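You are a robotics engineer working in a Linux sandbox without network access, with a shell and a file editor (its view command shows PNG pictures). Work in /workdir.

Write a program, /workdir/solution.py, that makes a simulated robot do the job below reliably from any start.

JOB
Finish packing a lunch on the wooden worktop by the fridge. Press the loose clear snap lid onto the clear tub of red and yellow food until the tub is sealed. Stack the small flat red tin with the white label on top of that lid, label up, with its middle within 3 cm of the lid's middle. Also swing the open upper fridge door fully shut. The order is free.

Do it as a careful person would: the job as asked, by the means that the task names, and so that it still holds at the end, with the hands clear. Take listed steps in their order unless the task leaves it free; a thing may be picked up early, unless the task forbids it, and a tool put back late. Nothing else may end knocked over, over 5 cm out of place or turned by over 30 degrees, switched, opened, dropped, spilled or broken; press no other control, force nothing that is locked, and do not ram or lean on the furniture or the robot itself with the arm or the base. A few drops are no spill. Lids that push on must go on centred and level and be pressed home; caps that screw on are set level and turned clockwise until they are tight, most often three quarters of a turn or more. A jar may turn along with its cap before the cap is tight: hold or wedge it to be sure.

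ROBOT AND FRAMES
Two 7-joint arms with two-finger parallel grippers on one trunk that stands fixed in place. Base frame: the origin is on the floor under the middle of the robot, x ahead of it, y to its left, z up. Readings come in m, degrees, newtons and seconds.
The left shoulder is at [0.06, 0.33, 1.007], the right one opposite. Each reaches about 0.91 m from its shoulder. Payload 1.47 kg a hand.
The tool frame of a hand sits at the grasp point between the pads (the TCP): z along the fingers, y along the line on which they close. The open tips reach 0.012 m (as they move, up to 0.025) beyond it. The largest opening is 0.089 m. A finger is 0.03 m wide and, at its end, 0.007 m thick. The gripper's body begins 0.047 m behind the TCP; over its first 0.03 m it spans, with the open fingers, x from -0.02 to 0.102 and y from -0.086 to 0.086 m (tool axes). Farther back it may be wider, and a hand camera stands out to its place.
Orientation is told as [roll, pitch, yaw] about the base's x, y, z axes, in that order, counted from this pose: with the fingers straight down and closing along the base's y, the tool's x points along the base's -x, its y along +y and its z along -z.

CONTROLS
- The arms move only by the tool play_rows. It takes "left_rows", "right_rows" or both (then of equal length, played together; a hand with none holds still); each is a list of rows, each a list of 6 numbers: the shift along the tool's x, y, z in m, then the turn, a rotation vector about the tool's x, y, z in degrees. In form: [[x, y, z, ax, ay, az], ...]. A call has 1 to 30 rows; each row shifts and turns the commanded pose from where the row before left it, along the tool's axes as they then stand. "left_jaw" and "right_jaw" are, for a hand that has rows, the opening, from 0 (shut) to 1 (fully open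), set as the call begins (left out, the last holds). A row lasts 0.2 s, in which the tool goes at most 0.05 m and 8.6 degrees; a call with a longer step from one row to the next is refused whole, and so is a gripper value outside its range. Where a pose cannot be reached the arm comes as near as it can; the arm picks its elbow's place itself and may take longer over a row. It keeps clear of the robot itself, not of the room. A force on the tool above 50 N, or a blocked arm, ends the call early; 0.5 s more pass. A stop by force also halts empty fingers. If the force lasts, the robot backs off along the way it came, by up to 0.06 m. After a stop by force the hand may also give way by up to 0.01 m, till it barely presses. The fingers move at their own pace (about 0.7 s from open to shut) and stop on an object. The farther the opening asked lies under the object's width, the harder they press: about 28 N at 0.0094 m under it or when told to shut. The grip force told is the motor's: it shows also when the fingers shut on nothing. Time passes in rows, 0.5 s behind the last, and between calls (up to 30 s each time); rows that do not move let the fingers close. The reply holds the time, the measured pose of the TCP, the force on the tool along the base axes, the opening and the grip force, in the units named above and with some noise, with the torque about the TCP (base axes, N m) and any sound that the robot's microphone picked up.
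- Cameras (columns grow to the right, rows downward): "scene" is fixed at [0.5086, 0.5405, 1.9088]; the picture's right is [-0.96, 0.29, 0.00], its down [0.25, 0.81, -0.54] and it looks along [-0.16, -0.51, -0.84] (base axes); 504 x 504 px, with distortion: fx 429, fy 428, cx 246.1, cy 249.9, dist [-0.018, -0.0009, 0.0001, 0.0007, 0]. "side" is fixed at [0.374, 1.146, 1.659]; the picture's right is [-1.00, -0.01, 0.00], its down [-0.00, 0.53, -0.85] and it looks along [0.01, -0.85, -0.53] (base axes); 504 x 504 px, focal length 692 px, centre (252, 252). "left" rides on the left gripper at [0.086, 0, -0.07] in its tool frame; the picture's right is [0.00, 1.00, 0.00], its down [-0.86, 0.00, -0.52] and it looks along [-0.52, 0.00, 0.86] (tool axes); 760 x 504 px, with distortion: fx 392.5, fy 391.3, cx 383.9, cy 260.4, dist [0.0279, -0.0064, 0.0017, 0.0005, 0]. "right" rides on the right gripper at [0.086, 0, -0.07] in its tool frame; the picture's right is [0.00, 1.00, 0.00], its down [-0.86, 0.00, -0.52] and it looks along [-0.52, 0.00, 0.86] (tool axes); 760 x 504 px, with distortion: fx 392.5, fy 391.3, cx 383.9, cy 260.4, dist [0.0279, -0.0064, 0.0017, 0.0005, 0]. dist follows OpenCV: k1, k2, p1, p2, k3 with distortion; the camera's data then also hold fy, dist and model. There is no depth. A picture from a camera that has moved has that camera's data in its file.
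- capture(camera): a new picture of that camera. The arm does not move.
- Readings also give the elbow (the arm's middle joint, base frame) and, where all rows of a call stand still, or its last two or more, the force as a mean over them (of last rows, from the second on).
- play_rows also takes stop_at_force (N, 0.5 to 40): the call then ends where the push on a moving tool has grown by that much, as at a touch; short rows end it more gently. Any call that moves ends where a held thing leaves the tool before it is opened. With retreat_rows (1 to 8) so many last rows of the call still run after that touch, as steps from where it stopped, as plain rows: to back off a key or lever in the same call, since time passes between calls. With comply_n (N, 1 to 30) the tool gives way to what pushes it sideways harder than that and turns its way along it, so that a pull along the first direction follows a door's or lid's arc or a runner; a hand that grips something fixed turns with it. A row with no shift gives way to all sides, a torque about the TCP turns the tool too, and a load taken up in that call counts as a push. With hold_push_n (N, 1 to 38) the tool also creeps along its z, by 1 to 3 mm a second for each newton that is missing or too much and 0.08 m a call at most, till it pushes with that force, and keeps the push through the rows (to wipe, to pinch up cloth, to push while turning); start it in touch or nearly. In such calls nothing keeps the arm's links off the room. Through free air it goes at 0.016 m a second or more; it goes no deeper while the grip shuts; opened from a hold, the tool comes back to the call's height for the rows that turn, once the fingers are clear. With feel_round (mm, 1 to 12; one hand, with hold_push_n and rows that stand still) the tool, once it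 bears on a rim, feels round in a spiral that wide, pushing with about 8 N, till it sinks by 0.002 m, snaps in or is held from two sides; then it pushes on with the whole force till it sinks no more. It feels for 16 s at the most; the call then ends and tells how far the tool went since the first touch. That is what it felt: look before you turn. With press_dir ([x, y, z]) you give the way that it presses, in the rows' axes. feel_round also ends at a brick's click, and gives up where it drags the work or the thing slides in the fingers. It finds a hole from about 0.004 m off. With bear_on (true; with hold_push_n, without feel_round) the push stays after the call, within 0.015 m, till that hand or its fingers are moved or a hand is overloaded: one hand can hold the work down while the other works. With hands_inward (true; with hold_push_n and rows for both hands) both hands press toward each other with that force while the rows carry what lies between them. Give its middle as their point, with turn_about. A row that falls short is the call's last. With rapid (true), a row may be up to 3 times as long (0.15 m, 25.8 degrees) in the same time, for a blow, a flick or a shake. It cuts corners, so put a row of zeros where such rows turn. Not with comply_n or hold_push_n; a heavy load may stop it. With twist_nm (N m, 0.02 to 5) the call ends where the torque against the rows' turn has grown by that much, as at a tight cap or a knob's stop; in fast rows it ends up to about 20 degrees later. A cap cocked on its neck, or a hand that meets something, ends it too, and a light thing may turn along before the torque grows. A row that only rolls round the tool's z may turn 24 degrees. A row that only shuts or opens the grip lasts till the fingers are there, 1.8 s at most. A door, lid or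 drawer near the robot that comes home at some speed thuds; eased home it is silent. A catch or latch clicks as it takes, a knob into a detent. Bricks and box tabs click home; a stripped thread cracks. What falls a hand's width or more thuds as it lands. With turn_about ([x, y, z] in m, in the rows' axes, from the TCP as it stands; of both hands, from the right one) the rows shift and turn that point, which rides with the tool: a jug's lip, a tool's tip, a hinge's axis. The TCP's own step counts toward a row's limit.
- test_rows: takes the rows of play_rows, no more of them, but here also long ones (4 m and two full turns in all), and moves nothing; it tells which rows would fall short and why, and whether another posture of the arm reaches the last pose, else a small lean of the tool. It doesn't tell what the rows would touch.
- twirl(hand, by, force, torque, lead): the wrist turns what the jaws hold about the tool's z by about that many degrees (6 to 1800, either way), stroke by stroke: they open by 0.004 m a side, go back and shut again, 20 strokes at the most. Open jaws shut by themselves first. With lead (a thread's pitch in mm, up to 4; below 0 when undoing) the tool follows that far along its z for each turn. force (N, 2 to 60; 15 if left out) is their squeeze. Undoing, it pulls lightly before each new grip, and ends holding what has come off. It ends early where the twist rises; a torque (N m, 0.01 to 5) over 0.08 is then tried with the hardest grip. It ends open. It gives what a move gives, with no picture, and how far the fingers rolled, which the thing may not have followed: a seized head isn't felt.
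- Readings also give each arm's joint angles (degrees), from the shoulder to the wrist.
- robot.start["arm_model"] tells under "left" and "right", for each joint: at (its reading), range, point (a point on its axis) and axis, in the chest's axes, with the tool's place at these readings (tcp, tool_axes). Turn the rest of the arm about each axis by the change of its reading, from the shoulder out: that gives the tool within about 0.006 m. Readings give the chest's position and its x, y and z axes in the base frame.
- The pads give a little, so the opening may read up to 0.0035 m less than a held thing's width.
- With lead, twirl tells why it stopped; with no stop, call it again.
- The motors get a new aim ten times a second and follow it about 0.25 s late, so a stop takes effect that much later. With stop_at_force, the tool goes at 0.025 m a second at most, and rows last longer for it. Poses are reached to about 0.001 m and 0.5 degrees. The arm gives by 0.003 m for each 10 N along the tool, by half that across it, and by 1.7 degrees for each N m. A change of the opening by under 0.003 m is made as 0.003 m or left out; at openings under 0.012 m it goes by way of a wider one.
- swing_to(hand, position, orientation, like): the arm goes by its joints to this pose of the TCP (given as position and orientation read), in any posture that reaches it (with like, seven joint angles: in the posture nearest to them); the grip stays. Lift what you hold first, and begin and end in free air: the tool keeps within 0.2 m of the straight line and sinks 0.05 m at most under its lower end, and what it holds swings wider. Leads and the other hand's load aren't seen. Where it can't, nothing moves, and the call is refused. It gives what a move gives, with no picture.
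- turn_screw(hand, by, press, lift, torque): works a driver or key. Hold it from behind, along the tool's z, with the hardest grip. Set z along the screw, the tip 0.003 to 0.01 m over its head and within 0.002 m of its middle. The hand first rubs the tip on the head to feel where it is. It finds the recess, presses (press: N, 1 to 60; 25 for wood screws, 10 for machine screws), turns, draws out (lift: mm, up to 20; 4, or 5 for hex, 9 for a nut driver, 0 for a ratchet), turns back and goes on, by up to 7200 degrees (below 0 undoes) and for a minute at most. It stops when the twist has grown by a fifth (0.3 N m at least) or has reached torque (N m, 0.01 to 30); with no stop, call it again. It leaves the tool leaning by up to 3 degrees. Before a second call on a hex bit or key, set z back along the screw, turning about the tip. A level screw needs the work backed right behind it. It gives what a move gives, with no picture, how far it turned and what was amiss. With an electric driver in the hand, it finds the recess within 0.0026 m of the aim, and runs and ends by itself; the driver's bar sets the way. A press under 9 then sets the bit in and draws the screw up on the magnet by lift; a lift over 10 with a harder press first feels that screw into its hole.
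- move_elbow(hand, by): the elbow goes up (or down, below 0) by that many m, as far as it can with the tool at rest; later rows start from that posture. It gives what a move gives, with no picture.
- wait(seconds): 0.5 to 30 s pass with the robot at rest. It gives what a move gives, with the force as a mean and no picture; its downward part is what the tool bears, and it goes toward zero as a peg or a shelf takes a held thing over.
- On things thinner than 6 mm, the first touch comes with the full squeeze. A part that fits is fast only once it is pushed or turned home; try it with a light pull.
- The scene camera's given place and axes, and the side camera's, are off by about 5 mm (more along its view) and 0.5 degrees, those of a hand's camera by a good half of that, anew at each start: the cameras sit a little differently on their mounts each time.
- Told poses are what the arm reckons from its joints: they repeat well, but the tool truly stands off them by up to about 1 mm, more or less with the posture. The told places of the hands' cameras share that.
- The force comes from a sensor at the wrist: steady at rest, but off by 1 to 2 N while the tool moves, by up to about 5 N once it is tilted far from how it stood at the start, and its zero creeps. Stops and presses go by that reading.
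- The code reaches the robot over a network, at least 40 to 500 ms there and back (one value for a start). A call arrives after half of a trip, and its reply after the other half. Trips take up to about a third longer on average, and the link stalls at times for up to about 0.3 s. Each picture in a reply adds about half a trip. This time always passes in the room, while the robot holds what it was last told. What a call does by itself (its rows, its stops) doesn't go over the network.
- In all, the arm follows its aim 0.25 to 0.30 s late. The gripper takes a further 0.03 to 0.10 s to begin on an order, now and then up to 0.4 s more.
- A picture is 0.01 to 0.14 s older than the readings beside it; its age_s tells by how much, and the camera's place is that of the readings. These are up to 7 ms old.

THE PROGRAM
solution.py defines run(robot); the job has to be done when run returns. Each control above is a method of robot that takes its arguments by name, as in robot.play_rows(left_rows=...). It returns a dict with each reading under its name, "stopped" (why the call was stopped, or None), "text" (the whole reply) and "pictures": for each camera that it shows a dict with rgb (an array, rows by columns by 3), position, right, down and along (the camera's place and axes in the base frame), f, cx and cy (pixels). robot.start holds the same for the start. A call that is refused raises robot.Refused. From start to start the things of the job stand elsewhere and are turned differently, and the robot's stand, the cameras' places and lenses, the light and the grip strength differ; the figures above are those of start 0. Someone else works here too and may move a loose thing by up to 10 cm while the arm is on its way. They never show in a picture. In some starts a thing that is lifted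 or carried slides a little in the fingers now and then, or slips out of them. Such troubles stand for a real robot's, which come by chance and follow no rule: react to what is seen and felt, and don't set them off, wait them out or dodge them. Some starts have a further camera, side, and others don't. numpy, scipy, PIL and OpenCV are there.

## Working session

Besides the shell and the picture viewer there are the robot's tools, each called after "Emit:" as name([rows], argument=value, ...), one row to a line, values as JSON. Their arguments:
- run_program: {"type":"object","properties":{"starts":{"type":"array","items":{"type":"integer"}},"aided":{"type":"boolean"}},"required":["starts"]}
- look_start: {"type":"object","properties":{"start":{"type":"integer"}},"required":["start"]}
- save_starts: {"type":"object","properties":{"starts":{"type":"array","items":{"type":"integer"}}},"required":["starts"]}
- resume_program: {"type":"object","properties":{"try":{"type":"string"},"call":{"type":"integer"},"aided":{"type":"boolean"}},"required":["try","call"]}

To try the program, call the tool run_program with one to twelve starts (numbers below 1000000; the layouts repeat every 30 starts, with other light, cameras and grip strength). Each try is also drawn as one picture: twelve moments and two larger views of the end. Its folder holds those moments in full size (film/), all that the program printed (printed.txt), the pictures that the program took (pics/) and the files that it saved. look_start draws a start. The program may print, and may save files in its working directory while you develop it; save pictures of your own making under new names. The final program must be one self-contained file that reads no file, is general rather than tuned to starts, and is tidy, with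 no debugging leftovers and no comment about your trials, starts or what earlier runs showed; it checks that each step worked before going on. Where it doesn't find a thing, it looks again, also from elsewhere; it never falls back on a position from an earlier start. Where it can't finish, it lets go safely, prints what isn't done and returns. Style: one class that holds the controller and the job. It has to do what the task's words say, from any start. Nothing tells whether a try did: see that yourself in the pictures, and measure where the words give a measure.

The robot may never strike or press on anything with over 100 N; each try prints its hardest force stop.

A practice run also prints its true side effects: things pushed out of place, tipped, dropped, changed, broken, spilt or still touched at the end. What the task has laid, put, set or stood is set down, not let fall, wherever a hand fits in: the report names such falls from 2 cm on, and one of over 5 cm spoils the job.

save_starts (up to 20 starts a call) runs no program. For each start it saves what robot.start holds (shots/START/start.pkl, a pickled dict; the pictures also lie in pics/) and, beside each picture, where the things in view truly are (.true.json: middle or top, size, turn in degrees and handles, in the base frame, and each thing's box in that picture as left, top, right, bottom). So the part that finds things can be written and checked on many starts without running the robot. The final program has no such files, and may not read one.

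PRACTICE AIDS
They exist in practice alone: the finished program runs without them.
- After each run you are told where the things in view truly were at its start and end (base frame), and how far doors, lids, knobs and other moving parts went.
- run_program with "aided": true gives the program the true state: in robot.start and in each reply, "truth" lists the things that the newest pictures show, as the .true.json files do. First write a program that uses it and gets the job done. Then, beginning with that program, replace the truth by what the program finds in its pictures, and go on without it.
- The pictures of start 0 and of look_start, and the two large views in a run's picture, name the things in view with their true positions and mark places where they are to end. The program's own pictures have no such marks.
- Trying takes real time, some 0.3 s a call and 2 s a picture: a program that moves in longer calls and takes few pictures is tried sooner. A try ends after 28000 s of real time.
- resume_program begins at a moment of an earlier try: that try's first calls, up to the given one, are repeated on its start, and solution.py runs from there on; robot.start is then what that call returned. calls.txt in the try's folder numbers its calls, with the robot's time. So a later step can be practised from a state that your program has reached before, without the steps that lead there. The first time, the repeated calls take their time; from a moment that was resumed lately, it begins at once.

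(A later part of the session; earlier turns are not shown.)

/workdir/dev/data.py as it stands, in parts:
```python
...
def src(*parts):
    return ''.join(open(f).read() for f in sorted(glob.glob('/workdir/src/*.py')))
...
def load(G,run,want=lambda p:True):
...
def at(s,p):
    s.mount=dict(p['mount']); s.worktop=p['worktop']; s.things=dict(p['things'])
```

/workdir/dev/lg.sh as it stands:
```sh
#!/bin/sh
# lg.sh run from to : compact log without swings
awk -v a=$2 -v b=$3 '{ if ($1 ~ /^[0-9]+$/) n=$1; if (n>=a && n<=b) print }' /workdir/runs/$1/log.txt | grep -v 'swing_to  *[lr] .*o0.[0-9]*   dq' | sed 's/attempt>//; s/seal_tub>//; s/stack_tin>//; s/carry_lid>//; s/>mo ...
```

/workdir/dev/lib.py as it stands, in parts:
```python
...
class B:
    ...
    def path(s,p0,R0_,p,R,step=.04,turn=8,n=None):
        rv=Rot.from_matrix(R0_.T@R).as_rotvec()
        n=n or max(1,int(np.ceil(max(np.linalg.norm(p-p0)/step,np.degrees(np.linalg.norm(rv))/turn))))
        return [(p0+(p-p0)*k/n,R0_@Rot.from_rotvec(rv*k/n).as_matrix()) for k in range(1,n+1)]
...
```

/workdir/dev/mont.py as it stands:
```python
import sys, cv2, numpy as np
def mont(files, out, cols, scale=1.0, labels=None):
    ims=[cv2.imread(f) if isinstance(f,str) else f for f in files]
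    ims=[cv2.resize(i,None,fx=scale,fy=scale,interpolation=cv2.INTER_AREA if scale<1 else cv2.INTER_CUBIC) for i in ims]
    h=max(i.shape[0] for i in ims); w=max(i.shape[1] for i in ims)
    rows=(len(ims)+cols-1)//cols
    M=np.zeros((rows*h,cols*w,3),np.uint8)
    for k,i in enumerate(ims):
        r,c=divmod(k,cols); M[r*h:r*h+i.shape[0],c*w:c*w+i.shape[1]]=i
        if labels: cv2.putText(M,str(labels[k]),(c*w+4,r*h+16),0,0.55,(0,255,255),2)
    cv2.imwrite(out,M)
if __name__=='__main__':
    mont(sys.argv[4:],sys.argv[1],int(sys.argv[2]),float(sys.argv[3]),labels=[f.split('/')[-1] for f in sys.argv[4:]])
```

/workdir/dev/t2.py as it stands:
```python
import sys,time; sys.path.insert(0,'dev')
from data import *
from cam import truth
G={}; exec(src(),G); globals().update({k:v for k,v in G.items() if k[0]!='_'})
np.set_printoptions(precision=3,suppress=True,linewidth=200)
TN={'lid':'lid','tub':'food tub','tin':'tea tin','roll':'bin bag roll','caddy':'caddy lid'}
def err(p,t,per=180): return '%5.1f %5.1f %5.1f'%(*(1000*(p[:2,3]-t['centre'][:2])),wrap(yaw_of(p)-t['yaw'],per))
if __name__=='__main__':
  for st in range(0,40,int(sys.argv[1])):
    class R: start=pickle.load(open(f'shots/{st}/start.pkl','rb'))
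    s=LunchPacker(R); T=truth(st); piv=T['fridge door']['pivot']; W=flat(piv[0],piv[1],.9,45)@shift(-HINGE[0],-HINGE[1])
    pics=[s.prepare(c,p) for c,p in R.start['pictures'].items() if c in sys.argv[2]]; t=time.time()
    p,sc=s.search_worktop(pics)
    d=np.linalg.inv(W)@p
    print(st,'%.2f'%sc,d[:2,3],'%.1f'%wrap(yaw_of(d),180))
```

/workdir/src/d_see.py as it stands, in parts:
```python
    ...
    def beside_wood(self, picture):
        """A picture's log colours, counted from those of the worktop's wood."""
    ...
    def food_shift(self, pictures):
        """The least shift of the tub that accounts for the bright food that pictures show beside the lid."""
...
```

View /workdir/runs/035_start133/film.png

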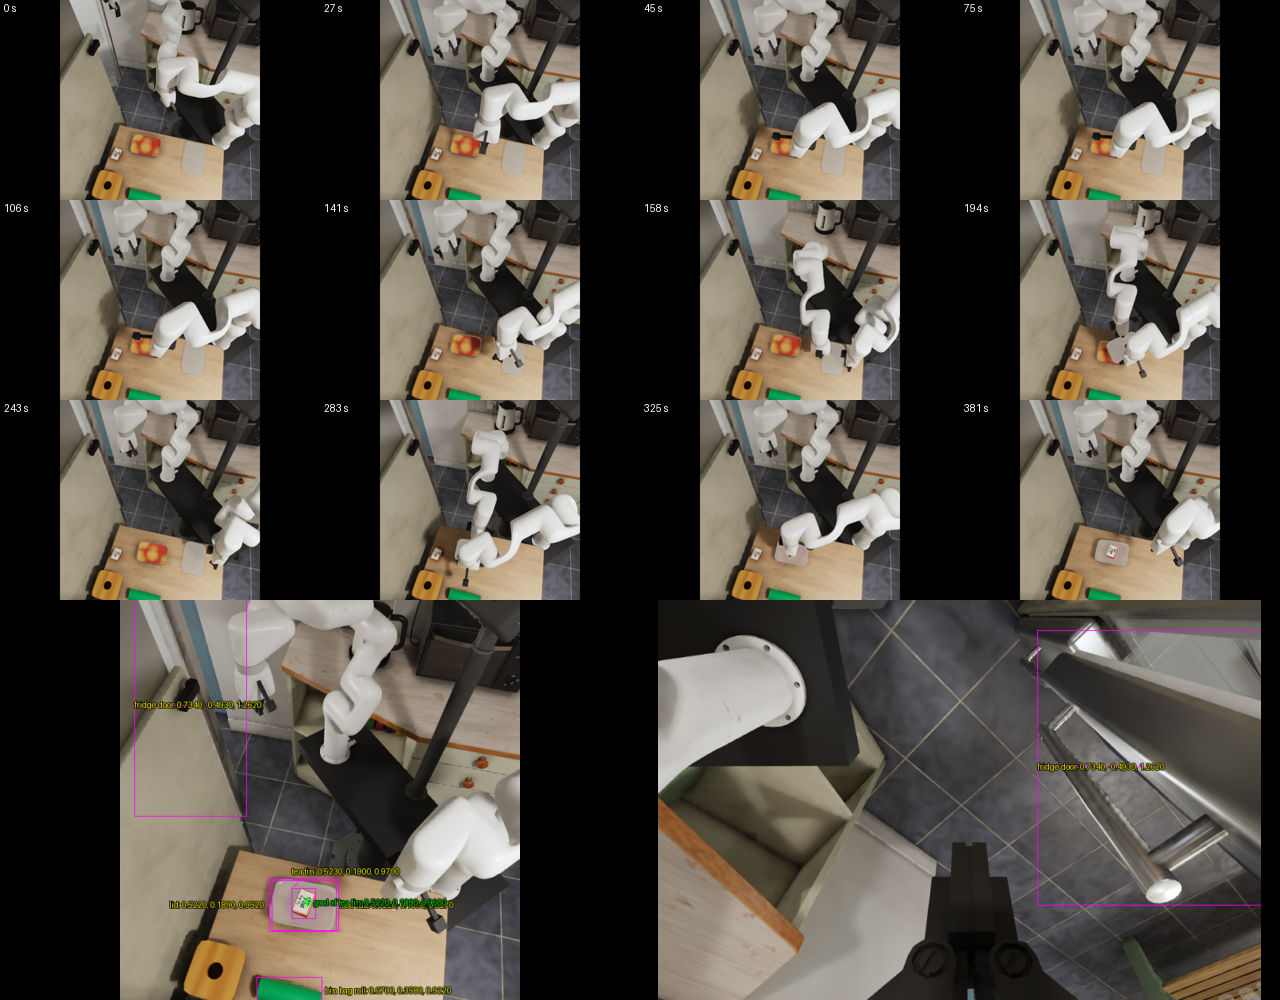

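```bash
cd /workdir && for s in 133 134 135 136 137 138; do head -4 runs/035_start$s/log.txt | cut -c1-170; grep see_door runs/035_start$s/log.txt | grep '#' | tr '\n' ' '; python - <<E
import pickle
d=pickle.load(open('runs/035_start$s/data.pkl','rb'))
print([ (p['n'],p['truth']['fridge door']['now']) for p in d['log'][:7] if 'fridge door' in p['truth']], d['start']['right_position'])
E
done
```

```text
   # search worktop [0.524 0.298 0.9  ] 45.5 score 0.48
1 t4 attempt>survey>park>travel>swing swing_to  r [0.3519, -0.5522, 1.2133] F[0.0, -0.2, -0.2] o0.0888   dq 1
2 t6 attempt>survey>park>travel>swing swing_to  r [0.3757, -0.436, 1.195] F[-0.4, -0.5, -0.1] o0.0888   dq 0
3 t8 attempt>survey>park>travel>swing swing_to  r [0.3603, -0.3294, 1.17] F[0.1, 0.1, -0.1] o0.0888   dq 2
   # see_door None    # see_door None    # see_door None [(6, 6.0), (8, 6.0), (11, 6.0), (12, 6.0), (14, 6.0), (17, 6.0), (22, 6.0)] [0.2819, -0.6631, 1.2267]
   # search worktop [0.512 0.226 0.9  ] 45.5 score 0.55
1 t4 attempt>survey>park>travel>swing swing_to  r [0.4016, -0.4307, 1.2019] F[-0.3, -0.1, -0.4] o0.0889   dq 4
2 t6 attempt>survey>park>travel>swing swing_to  r [0.3349, -0.397, 1.1381] F[0.0, -0.2, 0.1] o0.0889   dq 0
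3 t9 attempt>survey>park>travel>swing swing_to  r [0.3606, -0.3307, 1.1695] F[0.0, 0.0, -0.2] o0.0889   dq 1
   # see_door 35.25    # see_door None [(6, 35.0), (8, 35.0), (11, 35.0), (12, 35.0), (14, 35.0), (29, 0.0), (31, 0.0)] [0.4038, -0.4133, 1.2062]
   # search worktop [0.464 0.364 0.9  ] 44.2 score 0.30
1 t3 attempt>survey>park>travel>swing swing_to  r [0.2843, -0.262, 1.1248] F[-0.1, 0.0, 0.0] o0.0888   dq 0
2 t4 attempt>survey>park>travel>swing swing_to  r [0.262, -0.3028, 1.1271] F[0.3, -0.5, 0.1] o0.0888   dq 0
3 t6 attempt>survey>park>travel>swing swing_to  r [0.3605, -0.3306, 1.1698] F[0.1, 0.1, 0.1] o0.0888   dq 1
   # see_door 32.27777777777778    # see_door None [(6, 35.0), (8, 35.0), (11, 35.0), (12, 35.0), (14, 35.0), (28, -0.0), (30, -0.0)] [0.3341, -0.2038, 1.1698]
   # search worktop [0.512 0.298 0.9  ] 44.2 score 0.42
1 t4 attempt>survey>park>travel>swing swing_to  r [0.3632, -0.5367, 1.1482] F[0.0, -0.1, 0.2] o0.0888   dq 0
2 t6 attempt>survey>park>travel>swing swing_to  r [0.3788, -0.4295, 1.1612] F[-0.6, -0.5, 0.1] o0.0888   dq 2
3 t8 attempt>survey>park>travel>swing swing_to  r [0.3593, -0.3298, 1.17] F[0.0, 0.0, 0.1] o0.0888   dq 2
   # see_door 16.5    # see_door None [(6, 6.2), (8, 6.2), (11, 6.2), (12, 6.2), (14, 6.2), (27, 0.0), (29, 0.0)] [0.3115, -0.6417, 1.1326]
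   # search worktop [0.506 0.292 0.9  ] 45.5 score 0.51
1 t4 attempt>survey>park>travel>swing swing_to  r [0.3548, -0.547, 1.1691] F[0.1, 0.1, 0.1] o0.0888   dq 1
2 t6 attempt>survey>park>travel>swing swing_to  r [0.376, -0.4346, 1.1713] F[0.1, 0.0, 0.0] o0.0888   dq 1
3 t8 attempt>survey>park>travel>swing swing_to  r [0.3604, -0.3296, 1.17] F[-0.1, -0.4, -0.2] o0.0888   dq 1
   # see_door 16.5    # see_door None [(6, 6.1), (8, 6.1), (11, 6.1), (12, 6.1), (14, 6.1), (27, 0.0), (29, 0.0)] [0.2946, -0.6542, 1.1639]
   # search worktop [0.518 0.298 0.9  ] 45.5 score 0.55
1 t4 attempt>survey>park>travel>swing swing_to  r [0.3468, -0.5578, 1.1758] F[0.4, 0.3, -0.2] o0.0890   dq 1
2 t7 attempt>survey>park>travel>swing swing_to  r [0.3734, -0.4424, 1.1751] F[0.0, 0.0, -0.1] o0.0890   dq 0
3 t9 attempt>survey>park>travel>swing swing_to  r [0.3595, -0.3308, 1.17] F[0.0, 0.0, -0.1] o0.0890   dq 2
   # see_door 17.0    # see_door None [(6, 6.7), (8, 6.7), (11, 6.7), (12, 6.7), (14, 6.7), (27, 0.0), (29, 0.0)] [0.2785, -0.6655, 1.1738]
```

```bash
cd /workdir && dev/lg.sh 035_start137 30 110 190 | grep -v 'move_lid' | head -70; grep -n REFUSED runs/035_start135/log.txt
```

```text
32 put_lid_on>measure>look left tub [0.516,0.242,0.927] -150.0 t0 tin [0.635,0.024,0.913] 81.0 t0 lid [0.332,0.332,0.905] 45.0 t0
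34 put_lid_on>measure>look left tub [0.516,0.242,0.927] -150.0 t0 tin [0.635,0.024,0.913] 81.0 t0 lid [0.332,0.332,0.905] 45.0 t0
37 put_lid_on>measure>look left tub [0.516,0.242,0.927] -150.0 t0 tin [0.635,0.024,0.913] 81.0 t0 lid [0.332,0.332,0.905] 45.0 t0
   # search lid [0.3326 0.3322 0.9   ] 46.1 score 0.60
   # search tub [0.517  0.2417 0.9   ] 30.2 score 0.83
   # refine lid [0.3326 0.3319 0.9   ] 45.1 c0.97 tub [0.5168 0.2415 0.9   ] 29.8 c1.00
   # plan half 0.09 psi 45>30 [0.5168 0.2415 0.9488] [ -0.  -0. 180.] [-3. -0. 90.]
39 t85 put_lid_on>set_jaw  l [0.4904,0.2156,1.055] F[0.1,0.0,0.1] o0.0452   
46 put_lid_on>glance scene tub [0.516,0.242,0.927] -150.0 t0 tin [0.635,0.024,0.913] 81.0 t0 lid [0.332,0.332,0.905] 45.0 t0
47 put_lid_on>glance left tub [0.516,0.242,0.927] -150.0 t0 tin [0.635,0.024,0.913] 81.0 t0 lid [0.332,0.332,0.905] 45.0 t0
48 put_lid_on>glance right tub [0.516,0.242,0.927] -150.0 t0 tin [0.635,0.024,0.913] 81.0 t0 lid [0.332,0.332,0.905] 45.0 t0
   # search lid [0.3326 0.3289 0.9   ] 46.1 score 0.59
49 t103 put_lid_on>take_lid  l [0.411,0.4108,0.9458] F[-0.1,-0.2,0.2] o0.0452 r [0.2582,0.2573,0.947] F[0.2,-0.1,-0.1] o0.0000   
50 t105 put_lid_on>take_lid {'stop_at_force': 5} l [0.4117,0.4113,0.9253] F[0.1,0.0,0.0] o0.0452 r [0.258,0.2579,0.9274] F[0.3,-0.1,0.3] o0.0000   
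51 t106 put_lid_on>take_lid  l [0.4079,0.4078,0.9249] F[0.1,0.2,0.2] o0.0452 r [0.2614,0.2602,0.9264] F[0.0,-0.1,0.1] o0.0000   
52 t109 put_lid_on>take_lid play_rows {'hold_push_n': 11.0} l [0.4074,0.4075,0.9277] F[7.0,9.1,-0.2] o0.0452 r [0.262,0.2622,0.9266] F[-6.5,-10.8,4.1] o0.0000   
53 t110 put_lid_on>take_lid wait  l [0.4074,0.4075,0.9277] F[7.0,9.1,-0.2] o0.0452 r [0.262,0.2623,0.9266] F[-6.5,-10.7,4.1] o0.0000   
64 put_lid_on>tub_below>glance scene tub [0.516,0.242,0.927] -150.0 t0 tin [0.635,0.024,0.913] 81.0 t0 lid [0.515,0.241,0.964] 30.0 t1 [0.958,0.97]
65 put_lid_on>tub_below>glance left tub [0.516,0.242,0.927] -150.0 t0 tin [0.635,0.024,0.913] 81.0 t0 lid [0.516,0.241,0.964] 30.0 t1 [0.958,0.97]
66 put_lid_on>tub_below>glance right tub [0.516,0.242,0.927] -150.0 t0 tin [0.635,0.024,0.913] 81.0 t0 lid [0.516,0.241,0.964] 30.0 t1 [0.958,0.97]
78 t154 put_lid_on>release_lid  l [0.4116,0.4115,0.9271] F[-0.2,0.1,0.2] o0.0452 r [0.2584,0.2578,0.9296] F[0.2,0.0,-0.1] o0.0000   
79 t156 put_lid_on>release_lid  l [0.4113,0.4121,0.9775] F[0.0,0.1,0.1] o0.0452 r [0.2589,0.2581,0.9795] F[0.3,0.1,-0.2] o0.0000   
83 t164 put_lid_on>measure>look>set_jaw  l [0.4114,0.4118,0.9772] F[0.1,0.1,0.1] o0.0000   
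87 put_lid_on>measure>look left tub [0.516,0.242,0.927] -150.0 t0 tin [0.635,0.024,0.913] 81.0 t0 lid [0.333,0.332,0.905] 45.0 t0
90 put_lid_on>measure>look left tub [0.516,0.242,0.927] -150.0 t0 tin [0.635,0.024,0.913] 81.0 t0 lid [0.333,0.332,0.905] 45.0 t0
92 put_lid_on>measure>look left tub [0.516,0.242,0.927] -150.0 t0 tin [0.635,0.024,0.913] 81.0 t0 lid [0.333,0.332,0.905] 45.0 t0
95 put_lid_on>measure>look left tub [0.516,0.242,0.927] -150.0 t0 tin [0.635,0.024,0.913] 81.0 t0 lid [0.333,0.332,0.905] 45.0 t0
   # search lid [0.3336 0.3329 0.9   ] 46.1 score 0.59
   # search tub [0.5158 0.2445 0.9   ] 30.2 score 0.42
98 put_lid_on>measure>look left tub [0.516,0.242,0.927] -150.0 t0 tin [0.635,0.024,0.913] 81.0 t0 lid [0.333,0.332,0.905] 45.0 t0
101 put_lid_on>measure>look left tub [0.516,0.242,0.927] -150.0 t0 tin [0.635,0.024,0.913] 81.0 t0 lid [0.333,0.332,0.905] 45.0 t0
103 put_lid_on>measure>look left tub [0.516,0.242,0.927] -150.0 t0 tin [0.635,0.024,0.913] 81.0 t0 lid [0.333,0.332,0.905] 45.0 t0
106 put_lid_on>measure>look left tub [0.516,0.242,0.927] -150.0 t0 tin [0.635,0.024,0.913] 81.0 t0 lid [0.333,0.332,0.905] 45.0 t0
   # search lid [0.3336 0.3329 0.9   ] 46.1 score 0.60
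   # search tub [0.5158 0.2415 0.9   ] 30.2 score 0.83
   # refine lid [0.3331 0.3322 0.9   ] 45.4 c0.97 tub [0.5167 0.2415 0.9   ] 29.8 c1.00
   # plan half 0.09 psi 45>30 [0.5167 0.2415 0.9488] [ -0.  -0. 180.] [-3. -0. 90.]
108 t209 put_lid_on>set_jaw  l [0.4894,0.2187,1.0559] F[0.0,-0.1,0.2] o0.0452   
28:17 attempt>shut_door>travel>swing swing_to REFUSED it found no way there; nothing moved
```

```bash
cd /workdir && dev/lg.sh 035_start137 110 200 170 | grep -v 'move_lid' | head -70; cat dev/show.py dev/data.py dev/t25.py; python dev/show.py 3 0.8 035_start137:64,65,66
```

```text
115 put_lid_on>glance scene tub [0.516,0.242,0.927] -150.0 t0 tin [0.635,0.024,0.913] 81.0 t0 lid [0.333,0.332,0.905] 45.0 t0
116 put_lid_on>glance left tub [0.516,0.242,0.927] -150.0 t0 tin [0.635,0.024,0.913] 81.0 t0 lid [0.333,0.332,0.905] 45.0 t0
117 put_lid_on>glance right tub [0.516,0.242,0.927] -150.0 t0 tin [0.635,0.024,0.913] 81.0 t0 lid [0.333,0.332,0.905] 45.0 t0
   # search lid [0.3331 0.3322 0.9   ] 46.1 score 0.62
118 t225 put_lid_on>take_lid  l [0.4116,0.4121,0.9454] F[0.2,-0.1,0.3] o0.0452 r [0.2591,0.2572,0.9481] F[0.1,-0.2,-0.2] o0.0000   
119 t227 put_lid_on>take_lid {'stop_at_force': 5} l [0.4116,0.4118,0.9252] F[0.1,0.1,0.4] o0.0452 r [0.2594,0.2573,0.9266] F[0.2,-0.2,-0.1] o0.0000   
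120 t229 put_lid_on>take_lid  l [0.408,0.4083,0.9257] F[0.0,0.1,0.2] o0.0452 r [0.2628,0.261,0.9271] F[0.1,-0.2,-0.1] o0.0000   
121 t231 put_lid_on>take_lid play_rows {'hold_push_n': 11.0} l [0.4075,0.4078,0.9274] F[6.6,7.8,0.1] o0.0452 r [0.2625,0.2623,0.9271] F[-6.0,-7.5,2.3] o0.0000   
122 t233 put_lid_on>take_lid wait  l [0.4074,0.4078,0.9274] F[6.4,7.8,0.3] o0.0452 r [0.2625,0.2623,0.9271] F[-6.0,-7.4,2.2] o0.0000   
133 put_lid_on>tub_below>glance scene tub [0.516,0.242,0.927] -150.0 t0 tin [0.635,0.024,0.913] 81.0 t0 lid [0.515,0.241,0.964] 29.0 t0 [0.958,0.969]
134 put_lid_on>tub_below>glance left tub [0.516,0.242,0.927] -150.0 t0 tin [0.635,0.024,0.913] 81.0 t0 lid [0.515,0.241,0.964] 29.0 t0 [0.958,0.969]
135 put_lid_on>tub_below>glance right tub [0.516,0.242,0.927] -150.0 t0 tin [0.635,0.024,0.913] 81.0 t0 lid [0.515,0.241,0.964] 29.0 t0 [0.958,0.969]
137 t256 put_lid_on>release_lid  l [0.6131,0.2957,0.9786] F[-0.1,0.0,0.3] o0.0452 r [0.4242,0.1893,0.9805] F[0.2,0.0,-0.3] o0.0000   
138 t258 put_lid_on>release_lid  l [0.6132,0.2954,1.0288] F[-0.3,0.4,0.4] o0.0452 r [0.4241,0.1887,1.0303] F[0.1,-0.1,-0.1] o0.0000   
142 t267 press_lid>measure>look>set_jaw  l [0.6132,0.2956,1.0288] F[0.0,0.1,0.3] o0.0000   
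146 press_lid>measure>look left tub [0.519,0.235,0.927] -149.0 t0 tin [0.635,0.024,0.913] 81.0 t0 lid [0.518,0.235,0.953] 30.0 t0 [0.949,0.958]
149 press_lid>measure>look left tub [0.519,0.235,0.927] -149.0 t0 tin [0.635,0.024,0.913] 81.0 t0 lid [0.518,0.235,0.953] 30.0 t0 [0.949,0.958]
   # search lid [0.5197 0.2355 0.9488] 31.4 score 0.43
   # refine lid [0.5191 0.2349 0.9488] 30.2 c1.00
152 press_lid>glance scene tub [0.519,0.235,0.927] -149.0 t0 tin [0.635,0.024,0.913] 81.0 t0 lid [0.518,0.235,0.953] 30.0 t0 [0.949,0.958]
153 press_lid>glance left tub [0.519,0.235,0.927] -149.0 t0 tin [0.635,0.024,0.913] 81.0 t0 lid [0.518,0.235,0.953] 30.0 t0 [0.949,0.958]
   # search lid [0.5191 0.2379 0.9488] 31.4 score 0.58
154 t288 press_lid>lower  l [0.5187,0.2352,0.9977] F[0.2,0.1,0.4] o0.0000   
155 t290 press_lid>lower {'stop_at_force': 3} l [0.5185,0.235,0.9826] F[-0.1,0.2,0.8] o0.0000 STOP 6 (left hand)
156 t293 press_lid>rub_lid {'hold_push_n': 3} l [0.5206,0.2341,0.9826] F[-2.1,-0.5,3.5] o0.0000   
157 t295 press_lid>push_lid  l [0.5209,0.2343,0.9825] F[-1.2,-0.5,7.1] o0.0000   
158 t296 press_lid>push_lid  l [0.521,0.2341,0.9823] F[-4.9,1.0,13.7] o0.0000   
159 t298 press_lid>push_lid  l [0.5209,0.2341,0.9822] F[-3.9,0.2,18.5] o0.0000   
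160 t299 press_lid>push_lid  l [0.5206,0.2342,0.981] F[-4.7,0.7,22.9] o0.0000  snap 
161 t301 press_lid>push_lid  l [0.5216,0.2352,0.9821] F[0.1,-0.1,0.3] o0.0000   
162 t303 press_lid  l [0.5215,0.2349,1.0324] F[0.1,0.1,0.0] o0.0000   
164 measure>look left tub [0.52,0.234,0.927] -149.0 t0 tin [0.635,0.024,0.913] 81.0 t0 lid [0.52,0.234,0.952] 30.0 t0 [0.947,0.957]
167 measure>look left tub [0.52,0.234,0.927] -149.0 t0 tin [0.635,0.024,0.913] 81.0 t0 lid [0.52,0.234,0.952] 30.0 t0 [0.947,0.957]
169 measure>look left tub [0.52,0.234,0.927] -149.0 t0 tin [0.635,0.024,0.913] 81.0 t0 lid [0.52,0.234,0.952] 30.0 t0 [0.947,0.957]
172 measure>look left tub [0.52,0.234,0.927] -149.0 t0 tin [0.635,0.024,0.913] 81.0 t0 lid [0.52,0.234,0.952] 30.0 t0 [0.947,0.957]
   # search lid [0.5221 0.2349 0.9491] 31.4 score 0.42
   # search tin [0.6337 0.0238 0.9   ] 81.6 score 0.72
   # refine lid [0.5206 0.2341 0.9491] 31.1 c1.00 tin [0.6368 0.0235 0.9   ] 81.8 c1.00
   # tin plan left 0.046 [-0. -0.  0.]
174 t323 take_tin>set_jaw  l [0.6075,-0.0026,1.0507] F[-0.1,-0.1,0.2] o0.0580   
176 take_tin left tub [0.52,0.234,0.927] -149.0 t0 tin [0.635,0.024,0.913] 81.0 t0 lid [0.52,0.234,0.952] 30.0 t0 [0.947,0.957]
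   # search tin [0.6368 0.0225 0.9   ] 81.6 score 0.70
177 t327 take_tin  l [0.637,0.0236,0.9618] F[-0.3,0.1,0.1] o0.0580   
178 t330 take_tin {'stop_at_force': 5} l [0.6373,0.0241,0.9273] F[-0.1,0.2,0.3] o0.0580   
179 t332 take_tin  l [0.6373,0.0241,0.9276] F[0.3,-0.2,0.7] o0.0460   
180 t334 carry_tin>bring_tin_over  l [0.6371,0.0245,1.0116] F[-0.1,-0.1,-0.3] o0.0460   
181 t339 carry_tin>bring_tin_over  l [0.5204,0.2337,1.0117] F[0.0,-0.1,-0.2] o0.0460   
182 carry_tin>glance scene tub [0.52,0.234,0.927] -149.0 t0 tin [0.52,0.233,0.988] 82.0 t0 [0.974,1.001] lid [0.52,0.234,0.952] 30.0 t0 [0.947,0.957]
183 carry_tin>glance left tub [0.52,0.234,0.927] -149.0 t0 tin [0.52,0.233,0.988] 82.0 t0 [0.974,1.001] lid [0.52,0.234,0.952] 30.0 t0 [0.947,0.957]
   # search lid [0.5206 0.2371 0.9491] 31.4 score 0.39
184 t342 release_tin>lower {'stop_at_force': 3} l [0.5209,0.2333,0.9979] F[0.2,0.2,0.7] o0.0460 STOP 6 (left hand)
185 t344 release_tin>set_jaw  l [0.521,0.2333,0.9979] F[0.0,0.0,0.3] o0.0580   
186 t346 release_tin  l [0.5201,0.2335,1.0579] F[0.0,-0.1,0.1] o0.0580   
188 t350 measure>look>set_jaw  l [0.5201,0.2335,1.0578] F[-0.1,0.0,0.2] o0.0000   
190 measure>look left tub [0.52,0.234,0.927] -149.0 t0 tin [0.521,0.233,0.97] 82.0 t0 [0.957,0.983] lid [0.52,0.234,0.952] 30.0 t0 [0.947,0.957]
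193 measure>look left tub [0.52,0.234,0.927] -149.0 t0 tin [0.521,0.233,0.97] 82.0 t0 [0.957,0.983] lid [0.52,0.234,0.952] 30.0 t0 [0.947,0.957]
195 measure>look left tub [0.52,0.234,0.927] -149.0 t0 tin [0.521,0.233,0.97] 82.0 t0 [0.957,0.983] lid [0.52,0.234,0.952] 30.0 t0 [0.947,0.957]
198 measure>look left tub [0.52,0.234,0.927] -149.0 t0 tin [0.521,0.233,0.97] 82.0 t0 [0.957,0.983] lid [0.52,0.234,0.952] 30.0 t0 [0.947,0.957]
   # search tin [0.5186 0.2331 0.9585] 81.6 score 0.43
   # search lid [0.5206 0.2341 0.9491] 31.4 score 0.72
   # refine tin [0.5194 0.2328 0.9585] 81.6 c0.75 lid [0.5208 0.2341 0.9491] 30.4 c1.00
END real 830 s
import sys,pickle,cv2; sys.path.insert(0,'/workdir/dev')
from mont import mont
# show.py cols scale run:n,n,n run:n
ims=[];lab=[]
for a in sys.argv[3:]:
    run,ns=a.split(':'); d=pickle.load(open(f'/workdir/runs/{run}/data.pkl','rb')); L={p['n']:p for p in d['log']}
    for n in ns.split(','): ims.append(cv2.imdecode(L[int(n)]['rgb'],1)[...,::-1].copy()); lab.append(run[4:]+':'+n)
mont(ims,'/tmp/m.png',int(sys.argv[1]),float(sys.argv[2]),lab)
import pickle,glob,numpy as np,cv2,sys
sys.path.insert(0,'/workdir/dev')
from mont import mont
from scipy.spatial.transform import Rotation
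def loadall(pat='runs/017_start*'):
    D={}
    for f in glob.glob(pat+'/data.pkl'): D[int(f.split('start')[1].split('/')[0])]=pickle.load(open(f,'rb'))
    return dict(sorted(D.items()))
def src(*parts):
    return ''.join(open(f).read() for f in sorted(glob.glob('/workdir/src/*.py')))
def packer(G,d):
    class R: start=d['start']
    s=G['LunchPacker'](R); T=d['truth']; piv=T['fridge door']['pivot']
    s.worktop=G['flat'](piv[0],piv[1],.9,45)@G['shift'](-G['HINGE'][0],-G['HINGE'][1]); pics=[]
    for p in d['log']:
        for h in ('left','right'): s.state[h+'_joint angles']=p['joints'][h]; s.state[h+'_opening']=p['opening'][h]
        pics.append(s.prepare(p['camera'],p))
    return s,pics
def load(G,run,want=lambda p:True):
    d=pickle.load(open(f'/workdir/runs/{run}/data.pkl','rb'))
    class R: start=d['start']
    s=G['LunchPacker'](R); pics=[]
    for p in d['log']:
        if not want(p): continue
        p=dict(p); p['rgb']=cv2.imdecode(p['rgb'],1)
        for h in ('left','right'): s.state[h+'_joint angles']=p['joints'][h]; s.state[h+'_opening']=p['opening'][h]
        for h in ('left','right'):
            s.state[h+'_grasp_force']=p['grip'][h] if 'grip' in p else 20*(p['tag'].endswith('stack_tin>capture') and h=='left')
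            s.state[h+'_position']=p['tool'][h][:3,3]; s.state[h+'_orientation']=Rotation.from_matrix(p['tool'][h][:3,:3]@np.diag([-1.,1,-1])).as_euler('xyz',degrees=True)
        s.mount=dict(p['mount']); pics.append(s.prepare(p['camera'],p))
    return s,pics
def at(s,p):
    s.mount=dict(p['mount']); s.worktop=p['worktop']; s.things=dict(p['things'])
from t20 import *
import glob
def cases():
  for f in sorted(glob.glob('runs/'+(sys.argv[1] if len(sys.argv)>1 else '029*')+'/data.pkl')):
    run=f.split('/')[1]; s,pics=load(G,run,lambda p:('excursion' in p['tag'] or 'tub_below' in p['tag']) and p['camera']!='side')
    n=2 if run[:3]=='028' else 3
    for k in range(0,len(pics),n):
        g=pics[k:k+n]; at(s,g[-1]); t=np.array(g[-1]['truth']['food tub']['centre'][:2])-s.things['tub'][:2,3]
        yield run,s,g,t
if __name__=='__main__':
    for run,s,g,t in cases():
        print(run[9:],g[0]['n'],'true',(t*100).round(),'all',s.food_shift(g)*100,*s.dbg,*['%s %d'%(p['camera'],(s.food_shift([p]),s.dbg[0])[1]) for p in g])
```

View /tmp/m.png

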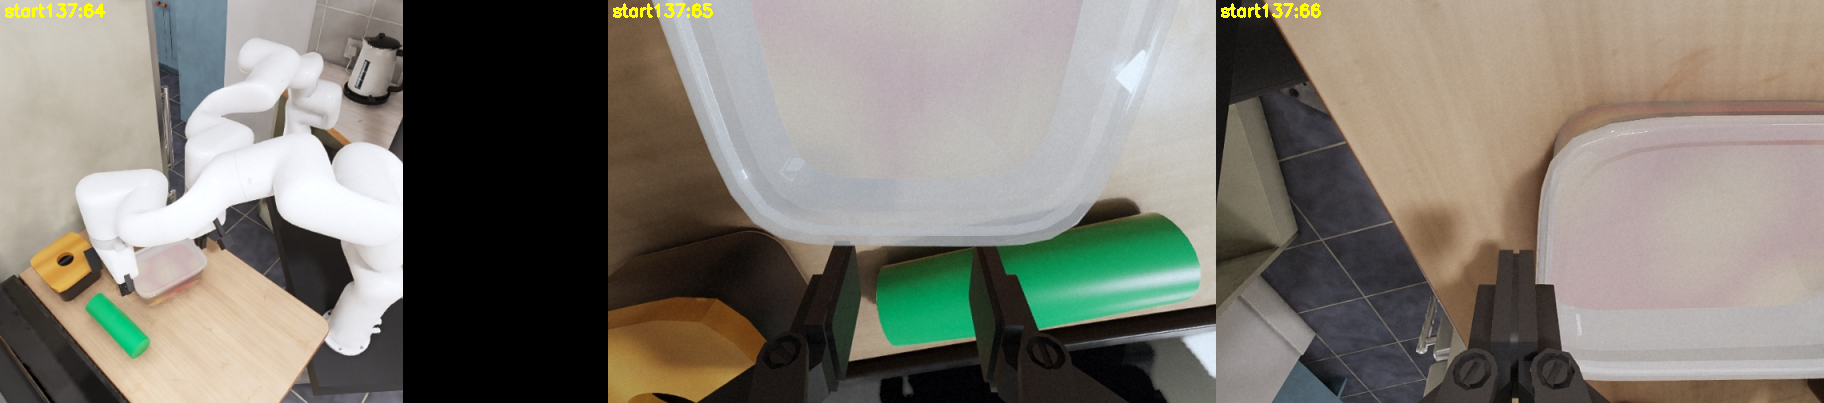

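```bash
cd /workdir && head -20 dev/t20.py; grep -E '^(13[5-9]|14[0-5]) ' runs/035_start137/log.txt | cut -c1-250
cat > dev/t30.py <<'E'
import sys; sys.path.insert(0,'/workdir/dev')
from data import *
G={}; exec(src(),G); globals().update({k:v for k,v in G.items() if not k.startswith('__')})
np.set_printoptions(precision=3,suppress=True,linewidth=200)
s,pics=load(G,'035_start137',lambda p:'tub_below' in p['tag'])
ims=[]
for k in (0,3):
    g=pics[k:k+3]; at(s,g[-1]); print(s.food_shift(g),[s.food_shift([p]) for p in g], s.things['caddy'][:3,3], g[-1]['truth'].get('caddy lid',{}).get('centre'))
    for p in g:
        colour=s.beside_wood(p); red,yellow=colour@(1,-1,0),colour@(0,1,-1)
        food=((red-0.3*yellow>0.32)|(yellow-np.abs(red)>0.23))&(colour[...,0]>-0.8)
        im=p['rgb'].copy(); im[food]=(255,0,255); ims.append(im)
mont(ims[:3],'/tmp/m.png',3,0.7,['']*3)
E
python dev/t30.py
```

```text
from t2 import *
import glob
# close-up checks: score at the truth and best false score
def true_pose(p,name):
    t=p['truth'][TN[name]]; return flat(*t['centre'][:2],t['foot_top_z'][0] if name!='tub' else .9,t['yaw'])
def groups(run):
    s,pics=load(G,run,lambda p:'measure' in p['tag'] or p['tag'].endswith(('carry_lid>capture','press_lid>capture','take_tin>capture','stack_tin>capture')))
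    out=[]; k=0
    while k<len(pics):
        p=pics[k]; tag=p['tag']
        if 'measure' in tag:
            g=pics[k:k+2] if k+1<len(pics) and pics[k+1]['tag']==tag else pics[k:k+1]
            # which thing is looked at
            d={n:np.linalg.norm(s.project(p,(q[:3,3]+OUTLINE[n][3]*UP)[None])[0]-[384,213]) for n,q in p['things'].items() if n in('lid','tub','tin')}
            if p['things']['lid'][2,3]>.92:
                d.pop('tub')
                if 'tin' in d and p['things']['tin'][2,3]>.92: out.append(('measure','tin',g)); out.append(('measure','lid',g)); k+=len(g); continue
            out.append(('measure',min(d,key=d.get),g))
        elif tag.endswith('carry_lid>capture'): g=pics[k:k+3]; out.append(('carry','lid',g))
        elif tag.endswith('press_lid>capture'): g=pics[k:k+1]; out.append(('press','lid',g))
135 attempt>seal_tub>put_lid_on>carry_lid>tub_below>glance>capture right food tub [0.516, 0.242, 0.927] -150.0 t0 [0.9, 0.953] tea tin [0.635, 0.024, 0.913] 81.0 t0 [0.9, 0.926] lid [0.515, 0.241, 0.964] 29.0 t0 [0.958, 0.969]
136 t255 attempt>seal_tub>put_lid_on>carry_lid>move_lid>move play_rows  l [0.6077, 0.2933, 0.9796] F[5.6, 2.1, 0.3] o0.0452 r [0.4287, 0.1932, 0.9796] F[-5.1, -2.1, -0.1] o0.0000   
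137 t256 attempt>seal_tub>put_lid_on>carry_lid>release_lid>move play_rows  l [0.6131, 0.2957, 0.9786] F[-0.1, 0.0, 0.3] o0.0452 r [0.4242, 0.1893, 0.9805] F[0.2, 0.0, -0.3] o0.0000   
138 t258 attempt>seal_tub>put_lid_on>carry_lid>release_lid>move play_rows  l [0.6132, 0.2954, 1.0288] F[-0.3, 0.4, 0.4] o0.0452 r [0.4241, 0.1887, 1.0303] F[0.1, -0.1, -0.1] o0.0000   
139 t261 attempt>seal_tub>put_lid_on>carry_lid>park>travel>swing swing_to  r [0.4297, 0.0453, 1.0464] F[0.0, -0.4, 0.2] o0.0000   dq 1
140 t262 attempt>seal_tub>put_lid_on>carry_lid>park>travel>swing swing_to  r [0.3806, -0.1965, 1.2141] F[-0.2, -0.7, -0.6] o0.0000   dq 0
141 t265 attempt>seal_tub>put_lid_on>carry_lid>park>travel>swing swing_to  r [0.3605, -0.3298, 1.1698] F[0.1, -0.1, -0.1] o0.0000   dq 1
142 t267 attempt>seal_tub>press_lid>measure>look>set_jaw>move play_rows  l [0.6132, 0.2956, 1.0288] F[0.0, 0.1, 0.3] o0.0000   
143 t269 attempt>seal_tub>press_lid>measure>look>travel>swing swing_to  l [0.5739, 0.26, 1.0519] F[-0.1, 0.0, 0.3] o0.0000   dq 0
144 t272 attempt>seal_tub>press_lid>measure>look>travel>swing swing_to  l [0.5323, 0.2336, 1.0709] F[0.1, -0.1, 0.3] o0.0000   dq 5
145 t274 attempt>seal_tub>press_lid>measure>look>travel>swing swing_to  l [0.4904, 0.2151, 1.0819] F[0.4, 0.3, 0.1] o0.0000   dq 2
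[ 0.05 -0.06] [array([0., 0.]), array([ 0.05, -0.06]), array([0., 0.])] [0.743 0.226 0.9  ] [0.748, 0.228, 0.968]
[ 0.05 -0.06] [array([0., 0.]), array([ 0.05, -0.06]), array([0., 0.])] [0.743 0.226 0.9  ] [0.748, 0.228, 0.968]
```

View /tmp/m.png

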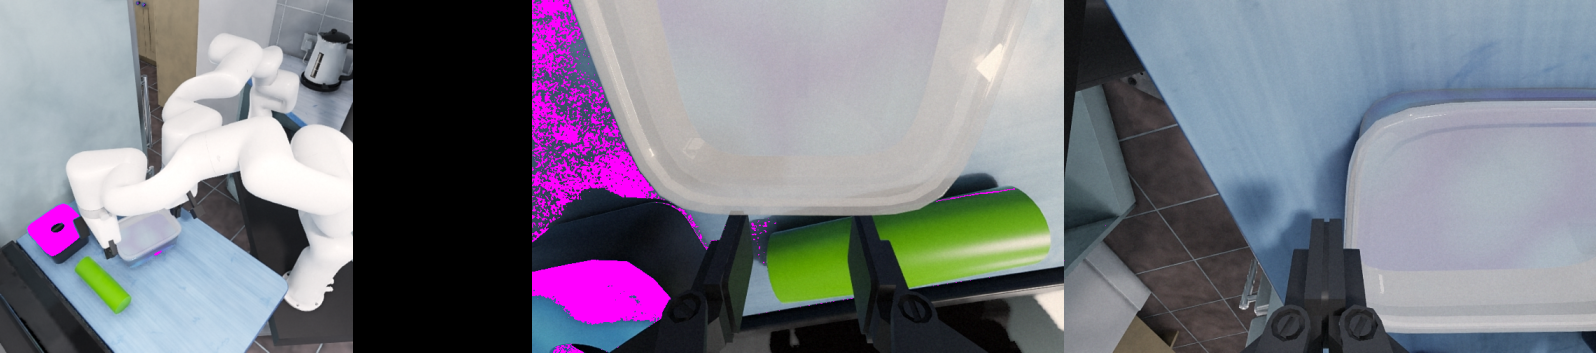

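```bash
cd /workdir && cat dev/ed.py dev/mkres.py; sed -n 134,148p runs/035_start137/calls.txt | cut -c1-330; ls runs/035_start137/film
```

```text
def sub(p,old,new):
    s=open(p).read(); assert s.count(old)==1,(p,old,s.count(old)); open(p,'w').write(s.replace(old,new))
def cut(p,a,b,new):
    s=open(p).read(); i=s.index(a); j=s.index(b,i); open(p,'w').write(s[:i]+new+s[j:])
# mkres.py run n : prints code that restores worktop, things and mounts as of the first picture at/after call n
import sys,pickle,numpy as np
d=pickle.load(open(f'/workdir/runs/{sys.argv[1]}/data.pkl','rb')); p=[p for p in d['log'] if p['n']>=int(sys.argv[2])][0]
print('def restore(s):')
print('    s.worktop=np.array(%r)'%p['worktop'].tolist())
print('    s.things={k:np.array(v) for k,v in %r.items()}'%{k:v.tolist() for k,v in p['things'].items()})
print('    s.mount={k:np.array(v) for k,v in %r.items()}'%{k:v.tolist() for k,v in p['mount'].items()})
print('    s.door_angle=0.0; s.surveyed=True')
134 252.7 s capture
135 253.1 s capture
136 254.9 s play_rows
137 256.5 s play_rows
138 258.3 s play_rows
139 260.8 s swing_to
140 262.4 s swing_to
141 264.7 s swing_to
142 266.9 s play_rows
143 269.3 s swing_to
144 271.8 s swing_to
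145 274.2 s swing_to
146 274.5 s capture
147 277.2 s swing_to
148 279.7 s swing_to
00_0s.png
01_30s.png
02_55s.png
03_74s.png
04_99s.png
05_126s.png
06_154s.png
07_195s.png
08_235s.png
09_267s.png
10_317s.png
11_368s.png
```

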